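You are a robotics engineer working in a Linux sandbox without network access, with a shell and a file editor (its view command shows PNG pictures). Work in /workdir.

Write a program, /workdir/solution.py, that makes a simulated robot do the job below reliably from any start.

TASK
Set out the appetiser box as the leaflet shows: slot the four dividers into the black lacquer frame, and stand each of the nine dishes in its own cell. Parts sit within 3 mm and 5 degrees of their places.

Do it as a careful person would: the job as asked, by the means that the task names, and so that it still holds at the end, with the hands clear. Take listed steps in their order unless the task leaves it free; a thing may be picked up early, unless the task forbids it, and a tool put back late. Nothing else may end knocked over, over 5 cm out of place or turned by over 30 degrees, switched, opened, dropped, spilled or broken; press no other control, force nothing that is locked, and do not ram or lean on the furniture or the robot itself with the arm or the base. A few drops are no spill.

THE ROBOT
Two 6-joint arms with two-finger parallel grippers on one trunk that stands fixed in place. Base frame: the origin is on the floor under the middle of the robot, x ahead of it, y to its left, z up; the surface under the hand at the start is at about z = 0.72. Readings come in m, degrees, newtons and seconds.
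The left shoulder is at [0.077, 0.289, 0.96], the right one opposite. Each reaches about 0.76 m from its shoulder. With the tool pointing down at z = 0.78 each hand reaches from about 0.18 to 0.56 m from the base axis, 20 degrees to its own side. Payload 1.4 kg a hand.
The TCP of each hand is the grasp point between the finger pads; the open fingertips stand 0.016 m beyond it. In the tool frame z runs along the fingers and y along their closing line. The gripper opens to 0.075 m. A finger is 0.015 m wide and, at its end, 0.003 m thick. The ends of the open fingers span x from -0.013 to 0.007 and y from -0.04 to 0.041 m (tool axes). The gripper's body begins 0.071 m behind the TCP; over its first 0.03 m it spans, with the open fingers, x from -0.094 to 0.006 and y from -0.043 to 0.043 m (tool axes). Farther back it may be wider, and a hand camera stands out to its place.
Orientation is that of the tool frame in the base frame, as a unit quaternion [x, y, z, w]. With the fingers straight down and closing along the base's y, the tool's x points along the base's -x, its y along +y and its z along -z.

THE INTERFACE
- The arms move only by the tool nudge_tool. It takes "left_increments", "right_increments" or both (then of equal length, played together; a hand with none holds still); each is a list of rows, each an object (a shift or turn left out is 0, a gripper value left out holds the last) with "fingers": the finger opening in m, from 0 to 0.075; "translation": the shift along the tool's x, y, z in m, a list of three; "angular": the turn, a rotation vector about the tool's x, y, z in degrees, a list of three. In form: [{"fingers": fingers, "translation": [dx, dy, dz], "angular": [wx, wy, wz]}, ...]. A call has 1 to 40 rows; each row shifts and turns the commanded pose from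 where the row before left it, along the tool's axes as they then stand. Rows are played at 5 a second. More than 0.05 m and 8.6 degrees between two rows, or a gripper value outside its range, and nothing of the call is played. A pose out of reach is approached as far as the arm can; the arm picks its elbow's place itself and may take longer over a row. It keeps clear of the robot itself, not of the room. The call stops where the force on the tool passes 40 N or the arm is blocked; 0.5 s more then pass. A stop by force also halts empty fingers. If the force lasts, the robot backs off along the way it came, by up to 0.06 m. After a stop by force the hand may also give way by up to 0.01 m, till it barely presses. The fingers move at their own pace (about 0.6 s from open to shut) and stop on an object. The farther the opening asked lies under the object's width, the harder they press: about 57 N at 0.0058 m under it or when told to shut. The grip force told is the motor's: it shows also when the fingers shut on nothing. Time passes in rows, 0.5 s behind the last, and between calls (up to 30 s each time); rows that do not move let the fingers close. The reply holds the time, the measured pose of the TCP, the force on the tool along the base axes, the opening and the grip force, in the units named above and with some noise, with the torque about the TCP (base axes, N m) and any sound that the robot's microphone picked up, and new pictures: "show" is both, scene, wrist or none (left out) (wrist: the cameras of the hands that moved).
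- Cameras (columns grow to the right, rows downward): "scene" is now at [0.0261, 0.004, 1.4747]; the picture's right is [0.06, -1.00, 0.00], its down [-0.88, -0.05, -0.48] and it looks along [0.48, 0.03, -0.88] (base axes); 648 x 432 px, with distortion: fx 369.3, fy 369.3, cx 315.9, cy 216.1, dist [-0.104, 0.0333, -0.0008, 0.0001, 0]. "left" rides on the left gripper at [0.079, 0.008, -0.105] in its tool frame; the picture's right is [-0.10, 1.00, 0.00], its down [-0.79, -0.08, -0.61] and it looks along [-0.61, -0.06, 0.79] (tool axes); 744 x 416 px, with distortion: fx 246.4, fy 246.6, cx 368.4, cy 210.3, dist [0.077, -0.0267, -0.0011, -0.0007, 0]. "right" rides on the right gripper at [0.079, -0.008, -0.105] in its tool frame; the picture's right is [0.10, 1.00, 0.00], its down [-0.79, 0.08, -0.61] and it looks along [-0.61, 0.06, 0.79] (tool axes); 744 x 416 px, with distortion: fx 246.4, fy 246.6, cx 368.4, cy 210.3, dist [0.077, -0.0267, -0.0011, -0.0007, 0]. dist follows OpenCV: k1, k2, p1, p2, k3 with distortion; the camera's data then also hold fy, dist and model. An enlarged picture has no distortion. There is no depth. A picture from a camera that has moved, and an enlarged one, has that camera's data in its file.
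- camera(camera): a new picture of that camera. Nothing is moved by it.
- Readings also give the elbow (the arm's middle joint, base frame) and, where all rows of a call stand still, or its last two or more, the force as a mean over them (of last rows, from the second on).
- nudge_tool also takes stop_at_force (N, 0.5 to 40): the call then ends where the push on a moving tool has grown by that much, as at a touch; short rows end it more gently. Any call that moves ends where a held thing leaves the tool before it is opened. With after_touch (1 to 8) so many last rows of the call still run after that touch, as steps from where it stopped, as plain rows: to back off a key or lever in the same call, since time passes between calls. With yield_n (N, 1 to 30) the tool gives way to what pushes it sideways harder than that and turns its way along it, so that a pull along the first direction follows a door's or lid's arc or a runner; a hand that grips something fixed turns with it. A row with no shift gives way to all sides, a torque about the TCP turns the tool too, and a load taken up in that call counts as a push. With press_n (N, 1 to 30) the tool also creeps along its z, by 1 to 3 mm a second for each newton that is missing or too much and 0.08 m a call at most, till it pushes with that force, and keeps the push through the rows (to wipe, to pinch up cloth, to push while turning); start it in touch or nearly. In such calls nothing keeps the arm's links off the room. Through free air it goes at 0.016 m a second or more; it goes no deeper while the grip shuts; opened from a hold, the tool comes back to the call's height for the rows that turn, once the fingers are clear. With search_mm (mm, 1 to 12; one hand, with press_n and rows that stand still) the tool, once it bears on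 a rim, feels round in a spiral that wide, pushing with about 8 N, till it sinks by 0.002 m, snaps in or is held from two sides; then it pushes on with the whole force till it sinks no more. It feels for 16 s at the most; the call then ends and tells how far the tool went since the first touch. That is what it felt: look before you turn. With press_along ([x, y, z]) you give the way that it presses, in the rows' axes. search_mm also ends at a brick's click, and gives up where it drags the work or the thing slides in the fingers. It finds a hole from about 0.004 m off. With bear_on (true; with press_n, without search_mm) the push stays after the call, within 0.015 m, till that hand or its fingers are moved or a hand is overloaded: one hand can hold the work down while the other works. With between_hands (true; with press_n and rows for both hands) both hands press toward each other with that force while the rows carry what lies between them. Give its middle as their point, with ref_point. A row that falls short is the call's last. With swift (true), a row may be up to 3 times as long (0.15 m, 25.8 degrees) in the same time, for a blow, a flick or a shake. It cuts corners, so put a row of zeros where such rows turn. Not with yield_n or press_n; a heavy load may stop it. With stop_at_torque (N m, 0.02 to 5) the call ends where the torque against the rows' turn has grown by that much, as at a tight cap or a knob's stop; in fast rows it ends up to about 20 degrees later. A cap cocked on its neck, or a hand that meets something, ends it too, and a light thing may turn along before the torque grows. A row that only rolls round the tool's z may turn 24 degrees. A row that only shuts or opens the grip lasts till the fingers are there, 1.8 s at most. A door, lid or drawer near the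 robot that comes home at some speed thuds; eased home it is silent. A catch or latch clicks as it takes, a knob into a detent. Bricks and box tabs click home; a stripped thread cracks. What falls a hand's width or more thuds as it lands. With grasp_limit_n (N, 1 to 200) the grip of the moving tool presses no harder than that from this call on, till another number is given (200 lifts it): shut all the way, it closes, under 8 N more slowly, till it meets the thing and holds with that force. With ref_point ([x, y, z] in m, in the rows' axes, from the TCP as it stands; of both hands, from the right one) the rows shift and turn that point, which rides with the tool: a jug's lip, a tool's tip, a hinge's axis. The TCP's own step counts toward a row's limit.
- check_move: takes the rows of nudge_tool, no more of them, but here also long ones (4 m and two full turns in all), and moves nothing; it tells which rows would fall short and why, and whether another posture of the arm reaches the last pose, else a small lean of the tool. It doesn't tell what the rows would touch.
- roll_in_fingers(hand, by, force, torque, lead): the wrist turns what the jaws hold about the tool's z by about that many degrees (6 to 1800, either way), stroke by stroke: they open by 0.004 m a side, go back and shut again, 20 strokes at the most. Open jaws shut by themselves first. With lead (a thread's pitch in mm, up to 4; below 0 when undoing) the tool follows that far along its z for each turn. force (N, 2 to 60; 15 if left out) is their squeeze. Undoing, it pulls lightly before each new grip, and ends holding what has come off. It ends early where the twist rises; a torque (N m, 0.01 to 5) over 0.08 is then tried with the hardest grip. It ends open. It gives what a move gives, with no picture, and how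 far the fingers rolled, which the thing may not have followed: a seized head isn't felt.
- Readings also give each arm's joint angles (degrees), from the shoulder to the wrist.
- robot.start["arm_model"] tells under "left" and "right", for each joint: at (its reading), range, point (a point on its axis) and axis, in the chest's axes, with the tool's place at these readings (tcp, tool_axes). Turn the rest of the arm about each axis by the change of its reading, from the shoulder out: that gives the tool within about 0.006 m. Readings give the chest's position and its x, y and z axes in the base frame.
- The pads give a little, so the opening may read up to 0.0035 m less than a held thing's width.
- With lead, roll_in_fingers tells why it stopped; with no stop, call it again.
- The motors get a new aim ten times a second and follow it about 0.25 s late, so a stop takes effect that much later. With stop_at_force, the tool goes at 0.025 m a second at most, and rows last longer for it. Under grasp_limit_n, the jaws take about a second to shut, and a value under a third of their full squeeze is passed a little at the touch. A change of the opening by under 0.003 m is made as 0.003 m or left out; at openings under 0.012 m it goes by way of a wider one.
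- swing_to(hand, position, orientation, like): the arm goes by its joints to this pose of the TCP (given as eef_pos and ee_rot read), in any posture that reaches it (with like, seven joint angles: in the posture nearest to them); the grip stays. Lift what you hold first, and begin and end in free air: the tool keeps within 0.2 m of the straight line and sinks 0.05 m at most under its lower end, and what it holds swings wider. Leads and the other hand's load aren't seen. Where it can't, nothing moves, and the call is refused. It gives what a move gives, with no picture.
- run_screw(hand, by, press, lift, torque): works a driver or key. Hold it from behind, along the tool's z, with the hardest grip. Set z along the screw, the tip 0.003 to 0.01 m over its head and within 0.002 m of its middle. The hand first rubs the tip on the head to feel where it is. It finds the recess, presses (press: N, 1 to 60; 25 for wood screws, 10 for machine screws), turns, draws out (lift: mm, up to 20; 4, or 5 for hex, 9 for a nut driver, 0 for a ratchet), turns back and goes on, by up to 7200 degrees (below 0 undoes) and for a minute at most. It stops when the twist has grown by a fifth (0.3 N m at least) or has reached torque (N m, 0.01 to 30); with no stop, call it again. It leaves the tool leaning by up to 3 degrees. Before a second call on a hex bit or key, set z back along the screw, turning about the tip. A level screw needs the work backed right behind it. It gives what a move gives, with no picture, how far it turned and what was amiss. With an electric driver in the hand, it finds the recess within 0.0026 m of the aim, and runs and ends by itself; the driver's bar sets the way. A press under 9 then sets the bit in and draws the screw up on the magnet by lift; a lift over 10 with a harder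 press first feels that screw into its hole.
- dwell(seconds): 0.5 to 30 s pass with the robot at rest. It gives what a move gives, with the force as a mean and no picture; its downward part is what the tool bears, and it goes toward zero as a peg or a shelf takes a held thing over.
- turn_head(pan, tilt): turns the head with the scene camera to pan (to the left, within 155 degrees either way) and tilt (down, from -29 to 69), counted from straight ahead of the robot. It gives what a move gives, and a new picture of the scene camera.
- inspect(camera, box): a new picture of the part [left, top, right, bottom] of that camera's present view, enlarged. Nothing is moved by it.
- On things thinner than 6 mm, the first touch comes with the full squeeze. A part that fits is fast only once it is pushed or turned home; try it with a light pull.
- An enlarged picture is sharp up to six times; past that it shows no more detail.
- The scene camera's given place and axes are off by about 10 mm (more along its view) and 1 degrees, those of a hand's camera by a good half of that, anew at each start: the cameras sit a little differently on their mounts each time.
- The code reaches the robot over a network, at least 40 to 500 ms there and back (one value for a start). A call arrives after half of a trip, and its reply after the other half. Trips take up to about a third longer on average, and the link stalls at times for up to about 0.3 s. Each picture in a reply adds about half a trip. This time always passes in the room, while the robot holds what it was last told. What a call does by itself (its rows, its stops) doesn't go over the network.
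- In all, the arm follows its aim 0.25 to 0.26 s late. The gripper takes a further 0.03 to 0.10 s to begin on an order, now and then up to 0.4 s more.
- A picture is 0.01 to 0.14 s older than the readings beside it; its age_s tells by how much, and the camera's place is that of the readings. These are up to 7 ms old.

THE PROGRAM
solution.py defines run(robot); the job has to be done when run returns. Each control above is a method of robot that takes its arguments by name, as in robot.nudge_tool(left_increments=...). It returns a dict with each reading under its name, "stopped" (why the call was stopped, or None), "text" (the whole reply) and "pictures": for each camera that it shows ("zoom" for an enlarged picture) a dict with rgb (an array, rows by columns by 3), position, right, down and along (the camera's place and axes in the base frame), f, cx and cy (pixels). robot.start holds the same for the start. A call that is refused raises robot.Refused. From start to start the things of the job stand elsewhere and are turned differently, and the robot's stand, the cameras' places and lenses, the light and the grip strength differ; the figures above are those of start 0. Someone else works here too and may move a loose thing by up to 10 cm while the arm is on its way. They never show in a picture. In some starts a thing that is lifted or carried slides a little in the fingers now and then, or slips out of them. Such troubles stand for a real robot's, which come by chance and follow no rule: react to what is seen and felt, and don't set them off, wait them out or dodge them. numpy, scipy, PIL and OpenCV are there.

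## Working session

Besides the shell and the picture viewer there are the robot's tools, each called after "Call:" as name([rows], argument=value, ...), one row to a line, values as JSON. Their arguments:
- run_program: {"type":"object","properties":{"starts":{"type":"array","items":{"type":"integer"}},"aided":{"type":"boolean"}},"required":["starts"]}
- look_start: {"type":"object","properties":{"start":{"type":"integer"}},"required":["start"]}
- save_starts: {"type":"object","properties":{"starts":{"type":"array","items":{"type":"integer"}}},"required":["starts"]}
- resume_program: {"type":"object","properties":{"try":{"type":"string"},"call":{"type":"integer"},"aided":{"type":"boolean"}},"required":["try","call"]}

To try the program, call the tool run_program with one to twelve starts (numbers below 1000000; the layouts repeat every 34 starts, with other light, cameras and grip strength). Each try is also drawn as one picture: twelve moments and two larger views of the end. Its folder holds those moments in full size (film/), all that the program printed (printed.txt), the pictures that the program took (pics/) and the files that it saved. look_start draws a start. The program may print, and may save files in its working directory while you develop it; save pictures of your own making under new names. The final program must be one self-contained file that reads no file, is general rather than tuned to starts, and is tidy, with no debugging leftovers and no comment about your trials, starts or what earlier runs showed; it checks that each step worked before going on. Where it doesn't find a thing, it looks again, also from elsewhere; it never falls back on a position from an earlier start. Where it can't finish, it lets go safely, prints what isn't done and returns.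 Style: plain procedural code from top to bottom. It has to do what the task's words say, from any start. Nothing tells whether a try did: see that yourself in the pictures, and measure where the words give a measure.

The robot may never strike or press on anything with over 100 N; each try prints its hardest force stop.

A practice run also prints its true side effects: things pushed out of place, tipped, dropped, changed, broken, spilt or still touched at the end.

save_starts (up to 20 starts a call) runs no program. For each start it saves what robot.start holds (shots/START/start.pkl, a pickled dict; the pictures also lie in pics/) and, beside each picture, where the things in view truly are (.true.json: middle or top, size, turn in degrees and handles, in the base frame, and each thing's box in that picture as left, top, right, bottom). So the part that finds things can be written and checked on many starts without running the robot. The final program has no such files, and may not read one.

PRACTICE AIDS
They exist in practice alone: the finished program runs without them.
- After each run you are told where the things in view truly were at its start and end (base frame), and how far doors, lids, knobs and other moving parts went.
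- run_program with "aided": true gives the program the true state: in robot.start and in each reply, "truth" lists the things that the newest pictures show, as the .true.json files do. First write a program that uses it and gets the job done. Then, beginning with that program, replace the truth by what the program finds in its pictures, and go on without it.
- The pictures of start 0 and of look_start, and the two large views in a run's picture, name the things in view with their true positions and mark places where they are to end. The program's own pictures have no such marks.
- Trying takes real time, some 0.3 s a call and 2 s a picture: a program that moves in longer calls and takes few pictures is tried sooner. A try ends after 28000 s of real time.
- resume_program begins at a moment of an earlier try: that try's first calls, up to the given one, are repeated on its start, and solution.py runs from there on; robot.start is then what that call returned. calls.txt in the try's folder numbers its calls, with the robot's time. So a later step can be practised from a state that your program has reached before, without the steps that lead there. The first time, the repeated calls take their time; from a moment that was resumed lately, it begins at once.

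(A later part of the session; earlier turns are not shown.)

```bash
cd /workdir && wc -l dev/*.py && cat dev/p1_base.py dev/p2_move.py
```

```text
    87 dev/dbg.py
    22 dev/e1.py
    20 dev/e10.py
    27 dev/e11.py
    14 dev/e12.py
    10 dev/e13.py
    16 dev/e14.py
     9 dev/e15.py
    12 dev/e16.py
    18 dev/e17.py
    37 dev/e18.py
    13 dev/e2.py
    27 dev/e3.py
    17 dev/e4.py
    17 dev/e5.py
    16 dev/e6.py
    13 dev/e7.py
    22 dev/e8.py
    31 dev/e9.py
    39 dev/exp_common.py
    26 dev/kin.py
   206 dev/p1_base.py
    98 dev/p2_move.py
   154 dev/p3_see.py
   156 dev/p4_things.py
   196 dev/p5_bars.py
   132 dev/p6_survey.py
   140 dev/p7_plan.py
   271 dev/p8_dishes.py
   195 dev/p8_fallen.py
   259 dev/p9_main.py
    66 dev/vis0.py
  2366 total
"""Sets out the appetiser box: four dividers into the frame, nine dishes into their cells.

Poses are 4x4 matrices in the base frame, lengths are metres, angles are degrees.
The arms' readings are several degrees off, so every picture of the frame also
refines a small error model of the arms and cameras, and all fine moves are
steered by what the hand's own camera sees.
"""
from contextlib import suppress
from itertools import islice, product
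from types import SimpleNamespace

import cv2
import numpy as np
from numpy.linalg import inv, norm
from scipy.optimize import linear_sum_assignment
from scipy.spatial.transform import Rotation

# ---------------------------------------------------------------- the parts

TABLE = 0.72
FRAME_HALF, FRAME_INNER, FRAME_TOP, FRAME_FLOOR = 0.117, 0.108, 0.030, 0.008
FRAME_FOOT, GOLD_LINE, GROOVE = 0.0017, (0.0233, 0.0259), 0.03667
BAR_HALF, BAR_THICK, BAR_HEIGHT = 0.1115, 0.005, 0.022
DISH_RADIUS, DISH_INNER, DISH_RIM, DISH_TOP = 0.026, 0.0231, 0.0384, 0.046

# ---------------------------------------------------------------- geometry

UP = np.array([0.0, 0.0, 1.0])
FINGERS_DOWN = np.diag([-1.0, 1.0, -1.0])
SIDE = {"left": 1, "right": -1}
OTHER = {"left": "right", "right": "left"}


def pose(position=(0, 0, 0), rotation=None):
    T = np.eye(4)
    T[:3, 3] = position
    if rotation is not None:
        T[:3, :3] = rotation
    return T


def turned(yaw=0.0, tilt=0.0, roll=0.0):
    return Rotation.from_euler("ZYX", [yaw, -tilt, roll], degrees=True).as_matrix()


def tool_pose(position, yaw=0.0, tilt=0.0, roll=0.0):
    """Fingers down, camera facing along yaw; a positive tilt swings the fingers that way."""
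    return pose(position, turned(yaw, tilt, roll) @ FINGERS_DOWN)


def tool_angles(T):
    return Rotation.from_matrix(T[:3, :3] @ FINGERS_DOWN).as_euler("ZYX", degrees=True) * [1, -1, 1]


def heading(vector):
    return float(np.degrees(np.arctan2(vector[1], vector[0])))


def wrapped(angle, period=360.0):
    return (angle + period / 2) % period - period / 2


def shifted(T, shift):
    return pose(shift) @ T


def twist(v):
    return pose(v[:3], cv2.Rodrigues(np.array(v[3:], float))[0])


def untwist(T):
    return np.r_[T[:3, 3], Rotation.from_matrix(T[:3, :3]).as_rotvec()]


def apply(T, points):
    return np.asarray(points) @ T[:3, :3].T + T[:3, 3]


def spread(shift, angle):
    """Covariance of a pose from its standard deviations along and about its own axes."""
    return np.diag(np.r_[np.broadcast_to(shift, 3), np.radians(np.broadcast_to(angle, 3))] ** 2)


# ---------------------------------------------------------------- the arms

UPPER_ARM, FOREARM, ELBOW_BEND = 0.264, 0.2523, 13.75
ARM_BASE = {hand: np.array([0.06, 0.3 * side]) for hand, side in SIDE.items()}


def arm_posture(hand, T):
    """Joint angles, spare reach, and a point and axis of each joint, for a tool pose."""
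    base = np.r_[ARM_BASE[hand], 0.96]
    wrist = apply(T, [-0.043, 0.0, -0.167])
    swing = heading(wrist - base)
    out, across = turned(swing)[:, 0], turned(swing)[:, 1]
    pitch = np.arctan2(T[:3, 2] @ out, T[2, 2]) % (2 * np.pi)
    shoulder = base + 0.02 * out
    knuckle = wrist - 0.0737 * (np.sin(pitch) * out + np.cos(pitch) * UP)
    span = norm(knuckle - shoulder)
    bend = np.arccos(np.clip((span**2 - UPPER_ARM**2 - FOREARM**2) / (2 * UPPER_ARM * FOREARM), -1, 1))
    lift = np.arctan2((knuckle - shoulder) @ out, knuckle[2] - shoulder[2])
    lift -= np.arctan2(FOREARM * np.sin(bend), UPPER_ARM + FOREARM * np.cos(bend))
    elbow = shoulder + UPPER_ARM * (np.sin(lift) * out + np.cos(lift) * UP)
    lean_axis = np.cos(pitch) * out - np.sin(pitch) * UP
    angles = np.degrees([lift, bend, pitch - lift - bend, np.arcsin(np.clip(T[:3, 2] @ across, -1, 1)),
                         np.arctan2(lean_axis @ T[:3, 1], lean_axis @ T[:3, 0])])
    angles += [0, ELBOW_BEND, -ELBOW_BEND, 0, 0]
    joints = [(base, UP), (shoulder, across), (elbow, across), (knuckle, across),
              (wrist, lean_axis), (wrist, T[:3, 2])]
    return angles, UPPER_ARM + FOREARM - span, joints


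def leeway(hand, T):
    """The least of the spare reach and the camera's room to the arm's base in mm, and the joints' in degrees."""
    (lift, bend, nod, lean, roll), spare, _ = arm_posture(hand, T)
    spare = min(spare, norm(apply(T, [0.079, 0, -0.105])[:2] - ARM_BASE[hand]) - 0.15)
    return min(1000 * spare, 118 - lift, lift + 60, 165 - bend, 88 - abs(nod), 80 - abs(lean), 118 - abs(roll))


# ---------------------------------------------------------------- the error model

OFFSETS = {"left": slice(0, 6), "right": slice(6, 12)}
PLAY = {"left": slice(12, 18), "right": slice(18, 24)}
MOUNT = {"left": slice(24, 30), "right": slice(30, 36), "scene": slice(36, 42)}
FRAME, TARGET, HELD = slice(42, 45), slice(45, 48), slice(48, 54)
PLAY_SIZE = np.radians([0.35, 0.3, 0.35, 0.5, 0.4, 0.4])


def first_belief():
    """The state and its covariance: joint offsets, joint play, camera mounts, then the x, y and turn
    of the frame and of the thing to be picked next, and the shift of a held thing in the fingers."""
    offsets = np.radians([1.0, 2.0, 2.0, 3.0, 3.0, 3.5])
    mount = np.r_[0.0035, 0.0035, 0.0075, np.radians([0.5] * 3)]
    head = np.r_[0.010, 0.010, 0.015, np.radians([1.0] * 3)]
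    sizes = np.r_[offsets, offsets, PLAY_SIZE, PLAY_SIZE, mount, mount, head, np.full(12, 0.01)]
    return np.zeros(len(sizes)), np.diag(sizes**2)


def true_tool(state, hand, reading):
    T = np.eye(4)
    for (point, axis), error in zip(arm_posture(hand, reading)[2], state[OFFSETS[hand]] + state[PLAY[hand]]):
        turn = cv2.Rodrigues(axis * error)[0]
        T = T @ pose(point - turn @ point, turn)
    return T @ reading


def reading_for(bot, hand, goal):
    """The pose to command so that the tool truly comes to the goal."""
    reading = goal
    for _ in range(4):
        reading = reading @ inv(true_tool(bot.state, hand, reading)) @ goal
    return reading


def true_camera(bot, state, view):
    T = view.pose
    if view.camera in SIDE:
        mount = bot.mount[view.camera]
        T = true_tool(state, view.camera, T @ inv(mount)) @ mount
    return T @ twist(state[MOUNT[view.camera]])


def camera_on_tool(bot, state, hand):
    return bot.mount[hand] @ twist(state[MOUNT[hand]])


def on_table(place, height=0.0):
    x, y, turn = place
    return pose([x, y, TABLE + height], turned(np.degrees(turn)))


def in_hand(bot, state):
    return twist(state[HELD]) @ bot.grasp


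def slopes(predict, state):
    """A predicted pose, and how it changes with each entry of the state."""
    T = predict(state)
    back = inv(T)
    return T, np.array([untwist(back @ predict(state + 1e-6 * e)) / 1e-6 for e in np.eye(len(state))]).T


def loosen(bot, part, sizes, keep=0.0):
    """Forgets what is known of a part of the state, but for the share that is kept."""
    bot.cov[part, :] *= keep
    bot.cov[:, part] *= keep
    bot.cov[part, part] += (1 - keep**2) * np.diag(np.square(sizes))


def assume(bot, part, values, sizes):
    bot.state[part] = values
    loosen(bot, part, sizes)


def learn(bot, predict, fit):
    """Iterated Kalman update of the state from a pose fitted in a picture."""
    noise = inv(fit.weight + inv(spread(1.0, 90))) + spread(0.00015, 0.04)
    state = bot.state
    for _ in range(3):
        T, H = slopes(predict, state)
        gain = bot.cov @ H.T @ inv(H @ bot.cov @ H.T + noise)
        state = bot.state + gain @ (untwist(inv(T) @ fit.pose) + H @ (state - bot.state))
    keep = np.eye(len(state)) - gain @ H
    bot.state, bot.cov = state, keep @ bot.cov @ keep.T + gain @ noise @ gain.T


# ---------------------------------------------------------------- moving

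class Trouble(Exception):
    """A step did not work out."""


def read_pose(reply, hand):
    return pose(reply[hand + "_eef_pos"], Rotation.from_quat(reply[hand + "_ee_rot"]).as_matrix())


def tool_now(bot, hand):
    return true_tool(bot.state, hand, read_pose(bot.reply, hand))


def opening(bot, hand):
    return bot.reply[hand + "_width"]


def line_between(start, end, step, turn):
    """Poses along a straight line, with yaw, tilt and roll changing evenly."""
    a, b = tool_angles(start), tool_angles(end)
    count = int(max(1, np.ceil(norm(end[:3, 3] - start[:3, 3]) / step), np.ceil(np.abs(b - a).sum() / turn)))
    return [tool_pose(start[:3, 3] + (end[:3, 3] - start[:3, 3]) * i / count, *(a + (b - a) * i / count))
            for i in range(1, count + 1)]


def commands_for(bot, hand, goals, step, turn=7.0):
    commands = [bot.command[hand]]
    for goal in goals:
        commands += line_between(commands[-1], reading_for(bot, hand, goal), step, turn)
    return commands[1:]


def as_rows(last, commands):
    """The rows that lead through commanded poses, rounded as the robot takes them, and where they end."""
    rows = []
    for command in commands:
        step = untwist(inv(last) @ command)
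        shift, turn = step[:3].round(4), np.degrees(step[3:]).round(1)
        rows.append({"translation": shift.tolist(), "angular": turn.tolist()})
        last = last @ twist(np.r_[shift, np.radians(turn)])
    return rows, last


def can_reach(bot, hand, *goals):
    """Asks the robot whether the tool gets through these true poses."""
    rows, _ = as_rows(bot.command[hand], commands_for(bot, hand, goals, 0.2, 45))
    return "every row is in reach" in bot.robot.check_move(**{hand + "_increments": rows[:40]})["text"]


def can_get_to(bot, hand, goal):
    """Whether the tool can come down onto a pose from above."""
    return can_reach(bot, hand, shifted(goal, 0.07 * UP), goal)


def play(bot, hand, commands, fingers=None, **options):
    for first in range(0, len(commands), 40):
        rows, last = as_rows(bot.command[hand], commands[first:first + 40])
        if fingers is not None:
            rows[0]["fingers"] = float(fingers)
        bot.reply = bot.robot.nudge_tool(**{hand + "_increments": rows}, **options)
        reading = read_pose(bot.reply, hand)
        note('        lag', mm((reading - last)[:3, 3]))
        if bot.reply["stopped"] or "out of reach" in bot.reply["text"] or norm((reading - last)[:3, 3]) > 0.025:
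            bot.command, bot.adrift = {side: read_pose(bot.reply, side) for side in SIDE}, set(SIDE)
            raise Trouble(bot.reply["stopped"] or f"the {hand} hand fell short of its goal")
        bot.command[hand] = last


def move(bot, hand, *goals, step=0.03, fingers=None, **options):
    """Takes the tool along straight lines through true poses."""
    play(bot, hand, commands_for(bot, hand, goals, step), fingers, **options)


def swing_home(bot, hand):
    """Rows are relative, and a stop leaves the commanded pose unknown; a swing on the spot fixes it again."""
    T = bot.command[hand]
    bot.reply = bot.robot.swing_to(hand=hand, position=T[:3, 3].tolist(), like=bot.reply[hand + "_joint angles"],
                                   orientation=Rotation.from_matrix(T[:3, :3]).as_quat().tolist())
    bot.adrift.discard(hand)


def grip(bot, hand, width, **options):
    play(bot, hand, [bot.command[hand]], width, **options)
    return opening(bot, hand)


def rise(bot, hand, height=0.04):
    move(bot, hand, shifted(tool_now(bot, hand), height * UP), step=0.01)


def carry(bot, hand, *goals, **options):
    """Takes the held thing through true poses."""
    move(bot, hand, *[goal @ inv(in_hand(bot, bot.state)) for goal in goals], **options)


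def held_now(bot, hand):
    return tool_now(bot, hand) @ in_hand(bot, bot.state)
```

```bash
cd /workdir && cat dev/p8_fallen.py dev/p9_main.py
```

```text
# ---------------------------------------------------------------- finding what has fallen

def changes(bot, height):
    """For each place, how much it differs both from the bare table and from before the fall."""
    (now, valid), (before, was_valid) = (top_view(bot, view, height) for view in (turn_head(bot, HEAD_TURNS[0]), bot.before))
    mix = SHADE_RED_YELLOW.T * [1, 2, 2]
    return np.minimum(norm((now - before) @ mix, axis=2), norm(now @ mix, axis=2)).clip(0, 1) * valid * was_valid


def edge_field(view, blur):
    """At each pixel a vector that is 1 long on the crest of a clear edge, at twice the angle of the edge's normal."""
    gx, gy = (cv2.Sobel(cv2.GaussianBlur(view.tone, (0, 0), blur), -1, *order, scale=blur / 8) for order in ((1, 0), (0, 1)))
    crest = cv2.dilate((gx * gx + gy * gy).sum(2), np.ones(2 * [2 * int(blur) + 1]))
    field = np.dstack([(gx * gx - gy * gy).sum(2), 2 * (gx * gy).sum(2)]) * ((view.hidden == 0) / (crest + 0.12**2))[..., None]
    field[[0, -1]] = field[:, [0, -1]] = 0
    return field


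def edge_support(bot, view, outline, rotations, centres, blur):
    """For each rotation and centre of a thing, how well the picture's edges follow its outline, from 0 to 1."""
    camera, middle = true_camera(bot, bot.state, view), centres.mean(0)
    field, support = edge_field(view, max(0.7, blur * view.focal[0] / norm(camera[:3, 3] - middle))), []
    for rotation in rotations:
        edges = outline((camera[:3, 3] - middle) @ rotation)
        T = inv(camera) @ pose(middle, rotation)
        points = apply(T, edges[:, :3])
        along = (project(view, apply(T, edges[:, :3] + 1e-4 * edges[:, 3:6])) - project(view, points)) @ [1, 1j]
        seen = sample(field, project(view, points + ((centres - middle) @ camera[:3, :3])[:, None])) @ [1, 1j]
        match = -(seen * np.exp(-2j * np.angle(along))).real / (np.abs(seen) + 1e-6)
        support.append((np.abs(seen) * np.maximum(match, 0)**8).mean(1))
    return np.array(support)


def find_pose(bot, views, outline, rotations, centres, wobble):
    """The best of many poses of a thing, refined, and the support that pictures from several places give it.

    wobble is about half the step between the rotations, about the thing's own axes.
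    """
    def scores(rotations, centres, blur):
        return np.mean([edge_support(bot, view, outline, rotations, centres, blur) for view in views], 0)

    random, coarse, found = np.random.default_rng(0), scores(rotations, centres, 0.0016), []
    worth = coarse.max(1)
    while len(found) < 10 and worth.max() > 0:
        rotation, centre = rotations[worth.argmax()], centres[coarse[worth.argmax()].argmax()]
        worth[np.array(rotations)[:, :, 2] @ rotation[:, 2] > 0.85] = 0
        for size in (1.0, 0.7, 0.5, 0.35, 0.25):
            turns = [rotation, *(rotation @ Rotation.from_rotvec(size * random.normal(0, wobble, (16, 3)), True).as_matrix())]
            places = centre + np.vstack([np.zeros(3), size * random.normal(0, 0.003, (80, 3))])
            fine = scores(turns, places, 0.0003 + 0.0008 * size)
            turn, place = np.unravel_index(fine.argmax(), fine.shape)
            rotation, centre = turns[turn], places[place]
        places = centre + random.normal(0, 0.0008, (60, 3))
        found.append((np.mean([edge_support(bot, view, outline, [rotation], places, 0.0003).max() for view in views]), pose(centre, rotation)))
    note('   poses', [(float(round(s, 2)), T[:3, 2].round(1).tolist()) for s, T in sorted(found, key=lambda f: -f[0])[:5]])
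    return max(found, key=lambda option: option[0], default=(0.0, None))


def lattice(*ranges):
    return np.array(list(product(*ranges)))


# ---------------------------------------------------------------- standing a fallen dish up

DISH_MIDDLE = 0.022
CIRCLE = np.array([turned(yaw)[:, 0] for yaw in range(0, 360, 10)])
BOWL = [radius * CIRCLE + (height - DISH_MIDDLE) * UP for radius, height in (
    (0.0185, 0.0), (0.0238, 0.0095), (DISH_RADIUS, 0.02), (DISH_RADIUS, DISH_RIM))]


def loop_edges(corners, count):
    """Evenly spaced points round a polygon, each with the edge's direction."""
    corners = np.vstack([corners, corners[:1]])
    way = np.r_[0, np.cumsum(norm(np.diff(corners, axis=0), axis=1))]
    points = np.array([np.interp(np.linspace(0, way[-1], count + 1), way, axis) for axis in corners.T]).T
    return np.hstack([(points[1:] + points[:-1]) / 2, np.diff(points, axis=0)])


def bowl_outline(eye):
    """The silhouette of a dish about its middle, and the near half of an end that faces the eye."""
    points = np.vstack(BOWL)
    flattened = (points - eye) @ np.linalg.svd([eye])[2][1:].T / ((eye - points) @ eye)[:, None]
    edges = [loop_edges(points[cv2.convexHull(np.float32(flattened), returnPoints=False)[:, 0]], 60)]
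    if abs(eye[2]) > 0.3 * norm(eye):
        end = loop_edges(BOWL[-1], 36) if eye[2] > 0 else loop_edges(BOWL[0], 24)
        edges.append(end[end[:, :2] @ eye[:2] > 0.01 * norm(eye[:2])])
    return np.vstack(edges)


def fit_fallen_dish(bot, views, spot):
    rotations = [turned(yaw, -lean) for lean in range(0, 181, 18)
                 for yaw in np.arange(0, 360, 18 / max(np.sin(np.radians(lean)), 0.05))]
    centres = np.r_[spot, TABLE] + lattice(*2 * [np.linspace(-0.02, 0.02, 11)], np.linspace(0.022, 0.058, 7))
    return find_pose(bot, views, bowl_outline, rotations, centres, (8, 8, 0))


def dish_box(spot):
    return box_corners(np.r_[spot - 0.045, TABLE], np.r_[spot + 0.045, TABLE + 0.06])


def locate_fallen_dish(bot):
    """The hand that is nearer to a dish that has turned up somewhere, and the pose of the dish's middle."""
    score = ring_mean(changes(bot, DISH_MIDDLE), 0, 0.022)
    for spot in bot.dishes.values():
        score[norm(GRID - spot, axis=2) < 0.035] = 0
    note('   changed', GRID[peaks(score, 0.12, 0.03)].tolist(), score[peaks(score, 0.12, 0.03)])
    for spot in GRID[peaks(score, 0.12, 0.03)][:4]:
        hand, views = nearer_hand(spot), []
        for T in viewpoints(bot, hand, spot):
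            travel(bot, hand, T, 0.075)
            views.append(look_at(bot, hand, dish_box(spot)))
        keep_views(bot, views, spot)
        support, dish = fit_fallen_dish(bot, views, spot) if views else (0.0, None)
        if support > 0.3 and all(norm(dish[:2, 3] - at) > 0.03 for at in bot.dishes.values()):
            return hand, dish
        park(bot, hand)
    raise Trouble("a fallen dish is not to be found")


def room_for(hand, T, width, things):
    """The open hand's clearance at a pose, or 0 if the arm can't come down onto it."""
    within = min(leeway(hand, T), leeway(hand, shifted(T, DISH_CARRY * UP))) > 4 and abs(tool_angles(T)[0]) < 165
    return clearance(T, width, things) if within else 0.0


def work_place(bot, hand, name, things):
    """A free spot and a yaw at which the hand can tilt far round a dish, and those tilts."""
    spots = parking_spots(bot, hand, name, np.zeros((0, 3)))
    for span, spot, swing, least in product((80, 70, 60), spots, (0, -30, 30, -60, 60, -90, 90), (-30, -20, -40, -10)):
        yaw = heading(spot - ARM_BASE[hand]) + swing
        ends = [tool_pose(np.r_[spot, TABLE + 0.028], yaw, tilt) for tilt in (least, least + span)]
        if all(room_for(hand, T, 0.075, things) > 0.009 for T in ends) and all(can_get_to(bot, hand, T) for T in ends):
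            return spot, yaw, range(least, least + span + 1, 10)
    raise Trouble(f"there is no room to turn the {name} dish")


def fallen_dish_grips(hand, dish, things):
    """The cost, pose and opening of each grip across the dish or from end to end that has room."""
    for yaw, tilt in product(heading(dish[:, 2]) + np.arange(0, 360, 15), range(-40, 61, 10)):
        across = abs(turned(yaw)[:, 1] @ dish[:3, 2])
        for short, width in product((0.0, 0.006, 0.012), (0.075, 0.064)) if not 0.2 < across < 0.97 else ():
            T = tool_pose(dish[:3, 3], yaw, tilt) @ pose([0, 0, -short])
            gap = room_for(hand, T, width, things)
            if gap > 0.002:
                yield 1000 * (short + 2 * max(0.0, 0.008 - gap) - 0.7 * width) + 30 * min(across, 1 - across), T, width


def plan_turn(bot, hand, name, dish):
    """The grip and the set-down that leave the dish upright or, failing that, lying so that it can be turned next."""
    things = obstacles(bot, name, dish[:2, 3])
    spot, yaw, tilts = work_place(bot, hand, name, obstacles(bot, name))
    aims = [tool_pose(np.zeros(3), yaw, tilt) for tilt in tilts] + [tool_pose(np.zeros(3), yaw + swing) for swing in (-90, 90)]
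    options = []
    for (cost, take, width), aim in product(fallen_dish_grips(hand, dish, things), aims):
        axis, middle = (aim @ inv(take) @ dish)[:3, 2:].T
        lean = heading([axis[2], norm(axis[:2])])
        if abs(wrapped(lean, 90)) < 32 and abs(axis @ turned(yaw)[:, 1]) < 0.3:
            height = DISH_MIDDLE * abs(axis[2]) + DISH_RADIUS * norm(axis[:2])
            put = shifted(aim, np.r_[spot, TABLE + height] - middle)
            options.append((cost + 60 * round(lean / 90) + abs(wrapped(lean, 90)), take, width, put))
    for _, take, width, put in sorted(options, key=lambda option: option[0])[:200]:
        way = [shifted(T, DISH_CARRY * UP) for T in (take, put)] + [put]
        if room_for(hand, put, 0.075, things) > 0.004 and can_reach(bot, hand, way[0], take, *way):
            note('   turn', tool_angles(take).round(), (take[:3, 3] - dish[:3, 3]).round(3), width, 'put', put[:3, 3], tool_angles(put).round(), tilts)
            return take, width, put
    raise Trouble(f"there is no room to grip the fallen {name} dish")


def rescue_dish(bot, name):
    """Finds a dish that has fallen and, unless it has landed on its foot, turns it toward upright."""
    hand, dish = locate_fallen_dish(bot)
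    note('   fallen', name, hand, dish[:3, 3], dish[:3, 2], true_things(bot).get(name + ' dish'))
    spot = bot.dishes[name] = dish[:2, 3]
    if dish[2, 2] > 0.98 and dish[2, 3] < TABLE + foot_height(bot, spot) + DISH_MIDDLE + 0.005:
        bot.fallen.discard(name)
        return
    take, width, put = plan_turn(bot, hand, name, dish)
    travel(bot, hand, shifted(take, 0.05 * UP), width)
    near = dish[:3, 3] + lattice(*3 * [np.linspace(-0.006, 0.006, 7)])
    support = edge_support(bot, look_at(bot, hand, dish_box(spot)), bowl_outline, [dish[:3, :3]], near, 0.001).max()
    note('   still there', support)
    if support < 0.2:
        raise Trouble(f"the {name} dish has gone from under the hand")
    move(bot, hand, take, step=0.006)
    grip(bot, hand, 0.0, grasp_limit_n=DISH_SQUEEZE)
    for goals, step in (([shifted(T, DISH_CARRY * UP) for T in (take, put)], 0.02), ([shifted(put, 0.01 * UP)], 0.02), ([shifted(put, -0.002 * UP)], 0.003)):
        if not holds_dish(bot, hand):
            raise Trouble("the dish is not in the fingers")
        move(bot, hand, *goals, step=step)
    grip(bot, hand, 0.075)
    rise(bot, hand, DISH_CARRY)
    if (put @ inv(take) @ dish)[2, 2] > 0.7:
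        bot.fallen.discard(name)


# ---------------------------------------------------------------- looking over the table

HEAD_TURNS = ((0, 58), (-22, 52), (22, 52), (0, 68))


def travel(bot, hand, goal, fingers=None):
    """Takes the hand up, then over the things on the table."""
    here = tool_now(bot, hand)
    raised = [shifted(T, max(0.0, TABLE + 0.11 - T[2, 3]) * UP) for T in (here, goal)]
    move(bot, hand, raised[0])
    move(bot, hand, raised[1], goal, step=0.045, fingers=None if hand == bot.bar_hand else fingers)


def park(bot, hand):
    rest = tool_pose([0.22, 0.45 * SIDE[hand], 1.0], 20 * SIDE[hand])
    if norm(tool_now(bot, hand)[:3, 3] - rest[:3, 3]) > 0.04:
        travel(bot, hand, rest, 0.075)
    if hand in bot.adrift:
        swing_home(bot, hand)


def turn_head(bot, turn):
    if bot.head != turn:
        bot.reply, bot.head = bot.robot.turn_head(pan=turn[0], tilt=turn[1]), turn
    return look(bot, "scene")


def table_views(bot):
    """Pictures of the table: from the head in several turns, then from each hand."""
    for turn in HEAD_TURNS:
        yield turn_head(bot, turn)
    for hand, side in SIDE.items():
        for out, yaw in side * np.array([(25, -65), (15, 15), (-45, -45)]):
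            travel(bot, hand, tool_pose(np.r_[ARM_BASE[hand] + 0.36 * turned(out)[:2, 0], 0.98], yaw), 0.075)
            yield look(bot, hand)
        park(bot, hand)


def locate_frame(bot, view):
    """Looks for the frame where it was, then wherever the picture shows a dark square."""
    if bot.area is not None and see_frame(bot, [view, look_at(bot, view.camera, frame_corners(bot))], share=0.62):
        return True
    place = find_frame(bot, view)
    if place is None:
        return False
    if bot.seated:
        place[2] += np.pi / 2 * np.round((bot.state[FRAME][2] - place[2]) / (np.pi / 2))
    assume(bot, FRAME, place, [0.012, 0.012, 0.05])
    return see_frame(bot, [view, look_at(bot, view.camera, frame_corners(bot))])


def add_finds(bot, view):
    """Adds the dishes and racked dividers that are still missing; tells whether all are found now."""
    for foot in (0.0, FRAME_FLOOR):
        for name, (spot, _) in find_dishes(bot, view, foot).items():
            apart = all(norm(spot - at) > 0.035 for at in bot.dishes.values())
            if apart and foot_height(bot, spot) == foot and name not in bot.fallen:
                bot.dishes.setdefault(name, spot)
    racked = [colour for colour, _, _ in SLOTS[len(bot.seated) + holds_bar(bot):]]
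    for colour in BAR_TINT:
        bot.bars[colour] = max(bot.bars[colour], find_bars(bot, view, colour)[:racked.count(colour)], key=len)
    return len(bot.dishes) + len(bot.fallen) == len(CELLS) and sum(map(len, bot.bars.values())) == len(racked)


def survey(bot):
    """Finds everything anew, looking from one place after another until nothing is missing."""
    for hand in SIDE:
        park(bot, hand)
    bot.cov[MOUNT["scene"], MOUNT["scene"]] += spread(0.003, 0.05)
    bot.dishes, bot.bars, frame_seen = {}, {colour: [] for colour in BAR_TINT}, False
    for view in table_views(bot):
        frame_seen = frame_seen or locate_frame(bot, view)
        complete = frame_seen and add_finds(bot, view)
        if complete:
            break
    note('   survey', view.camera, bot.head, len(bot.dishes), [len(b) for b in bot.bars.values()], bot.state[FRAME])
    if not frame_seen:
        raise Trouble("the frame is not to be seen")
    for hand in SIDE:
        park(bot, hand)
    if view.camera != "scene" or bot.head != HEAD_TURNS[0]:
        view = turn_head(bot, HEAD_TURNS[0])
    if not bot.seated and not bot.rack:
        bot.rack = [place for places in bot.bars.values() for place in places]
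    if bot.area is None:
        things = np.vstack([*bot.dishes.values(), frame_corners(bot)[:, :2], *[place[:2] for place in bot.rack]])
        bot.table_edge = find_table_edge(bot, view, things[:, 0].min() - 0.01)
        bot.area = np.array([[bot.table_edge + 0.06, things[:, 1].min() - 0.1], things.max(0) + [0.04, 0.1]])
    bot.bare |= find_bare_table(bot, view)
    if complete and not bot.fallen:
        bot.before = view


def take_stock(bot):
    """Surveys the table and sets right what has fallen."""
    for _ in range(8):
        survey(bot)
        lost = [name for name in CELLS if name not in bot.dishes]
        if not lost or bot.before is None:
            return
        rescue_dish(bot, lost[0])
    raise Trouble("a fallen dish won't stand up")


def calibration_poses(hand, centre):
    out, side = centre - ARM_BASE[hand], SIDE[hand]
    for aside, swing, short, height, lean in ((0, 0, 0.15, 0.21, 60), (15, -45, 0.07, 0.15, 50), (-4, 35, 0.07, 0.15, 50)):
        spot = ARM_BASE[hand] + min(norm(out) - short, 0.47) * turned(heading(out) + aside * side)[:2, 0]
        tilt = lean - heading([norm(centre - spot) + 0.24, height + 0.05])
        yield tool_pose(np.r_[spot, TABLE + height], heading(out) + swing * side, tilt, -swing * side / 5)


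def calibrate_arm(bot, hand):
    """Looks at the frame from several sides, which tells how far off the arm's readings are."""
    seen = 0
    for T in calibration_poses(hand, bot.state[FRAME][:2]):
        travel(bot, hand, T, 0.075)
        view = look(bot, hand)
        calibrate_fingers(bot, view)
        seen += see_frame(bot, [view, look_at(bot, hand, frame_corners(bot), 25)])
    park(bot, hand)
    if seen < 2:
        raise Trouble(f"the {hand} hand's camera does not find the frame")
    bot.calibrated.add(hand)


# ---------------------------------------------------------------- the job

SETBACKS, CORRECTIONS, TOLERANCE = 4, 3, 0.003


def new_bot(robot):
    """All that is known of the robot and the table."""
    state, cov = first_belief()
    lens = {camera: make_view(picture, camera) for camera, picture in robot.start["pictures"].items()}
    command = {hand: read_pose(robot.start, hand) for hand in SIDE}
    bot = SimpleNamespace(
        robot=robot, reply=robot.start, state=state, cov=cov, lens=lens, command=command, adrift=set(SIDE), head=None,
        mount={hand: inv(command[hand]) @ lens[hand].pose for hand in SIDE},
        last_look={hand: lens[hand].pose for hand in SIDE}, calibrated=set(), grasp=np.eye(4),
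        table_edge=None, area=None, bare=np.zeros(GRID.shape[:2], bool), before=None, rack=[], bars={}, bar_hand=None, bar_from=None, seated=[],
        dishes={}, fallen=set(), corrections=dict.fromkeys(CELLS, 0), standing=set())
    for hand in SIDE:
        calibrate_fingers(bot, lens[hand])
    return bot


def bring_frame(bot):
    """Draws the frame to where both hands reach all of it, moving dishes that are in its way."""
    for _ in range(12):
        inside = [name for name, spot in bot.dishes.items() if foot_height(bot, spot)]
        if bot.seated or bot.bar_hand or (within_reach(bot.state[FRAME]) and not inside):
            return
        way, blocking = plan_drag(bot)
        blocking = inside + blocking
        note('== frame', bot.state[FRAME], blocking)
        if blocking:
            put_aside(bot, blocking[0], swept(way))
        else:
            drag_frame(bot, way)
        take_stock(bot)
    raise Trouble("the frame is still out of reach")


def dish_miss(bot, name):
    """The way from the middle of its cell to a dish as the head sees it, or None if it is not in there."""
    if name not in bot.dishes:
        raise Trouble(f"the {name} dish is not to be seen")
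    if norm(bot.dishes[name] - cell_spot(bot, name)) > 0.02:
        return None
    assume(bot, TARGET, np.r_[bot.dishes[name], 0], [0.003, 0.003, 0.001])
    if not see_standing_dish(bot, "scene", FRAME_FLOOR):
        hand = nearer_hand(bot.dishes[name])
        examine(bot, hand, name)
        see_frame(bot, [look(bot, hand)])
        park(bot, hand)
    note('   HEAD', name, mm(np.r_[(bot.state[TARGET][:2] - cell_spot(bot, name)) @ on_table(bot.state[FRAME])[:2, :2], 0]), true_miss(bot, name))
    return bot.state[TARGET][:2] - cell_spot(bot, name)


def serve_dish(bot, name):
    """Works on a dish until it is seen to stand in its place; tells whether anything had to be moved."""
    bot.standing.discard(name)
    for moves in range(8):
        miss, corrections = dish_miss(bot, name), bot.corrections[name]
        if miss is not None and norm(miss) < TOLERANCE * (0.67 + 0.3 * min(corrections / CORRECTIONS, 1)):
            bot.standing.add(name)
            return moves > 0
        note('==', name, bot.state[FRAME])
        bot.corrections[name] += miss is not None
        set_dish(bot, name, -0.4 * miss if miss is not None and norm(miss) < 0.004 else np.zeros(2))
        take_stock(bot)
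    raise Trouble(f"the {name} dish won't stand in its place")


def do_job(bot):
    """Goes on from wherever the job stands, in the leaflet's order."""
    take_stock(bot)
    for hand in SIDE:
        if hand not in bot.calibrated:
            calibrate_arm(bot, hand)
            take_stock(bot)
    bring_frame(bot)
    for slot in SLOTS[len(bot.seated):]:
        note('== bar', slot, bot.state[FRAME])
        set_bar(bot, slot)
        take_stock(bot)
    while any([serve_dish(bot, name) for name in CELLS]):
        pass


def set_down(bot, hand):
    """Lowers what the hand holds until it touches something."""
    here = tool_now(bot, hand)
    with suppress(Trouble):
        move(bot, hand, shifted(here, (TABLE + 0.02 - here[2, 3]) * UP), step=0.005, stop_at_force=8)


def back_off(bot):
    """Opens each hand, unless it has a divider, and raises it."""
    if not holds_bar(bot):
        bot.bar_hand = None
    for hand in SIDE:
        with suppress(Trouble, bot.robot.Refused):
            if holds_dish(bot, hand):
                set_down(bot, hand)
            if hand != bot.bar_hand:
                grip(bot, hand, min(max(opening(bot, hand) + 0.011, 0.024), 0.075))
            here = tool_now(bot, hand)
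            move(bot, hand, shifted(here, max(0.0, TABLE + 0.11 - here[2, 3]) * UP), step=0.01)


def give_up(bot):
    """Puts down a held divider, clears the hands and tells what is left."""
    if holds_bar(bot):
        with suppress(Trouble, bot.robot.Refused):
            rack_bar(bot, bot.bar_hand)
    if holds_bar(bot):
        set_down(bot, bot.bar_hand)
    bot.bar_hand = None
    back_off(bot)
    left = [f"a {colour} divider" for colour, _, _ in SLOTS[len(bot.seated):]]
    print("Not done:", ", ".join(left + [f"the {name} dish" for name in CELLS if name not in bot.standing]))


def run(robot):
    bot = new_bot(robot)
    for _ in range(SETBACKS):
        try:
            do_job(bot)
            print("The four dividers are in and the nine dishes stand in their cells.")
            return
        except (Trouble, robot.Refused) as trouble:
            print("Setback:", trouble)
            keep_case(bot)
            back_off(bot)
    give_up(bot)
```

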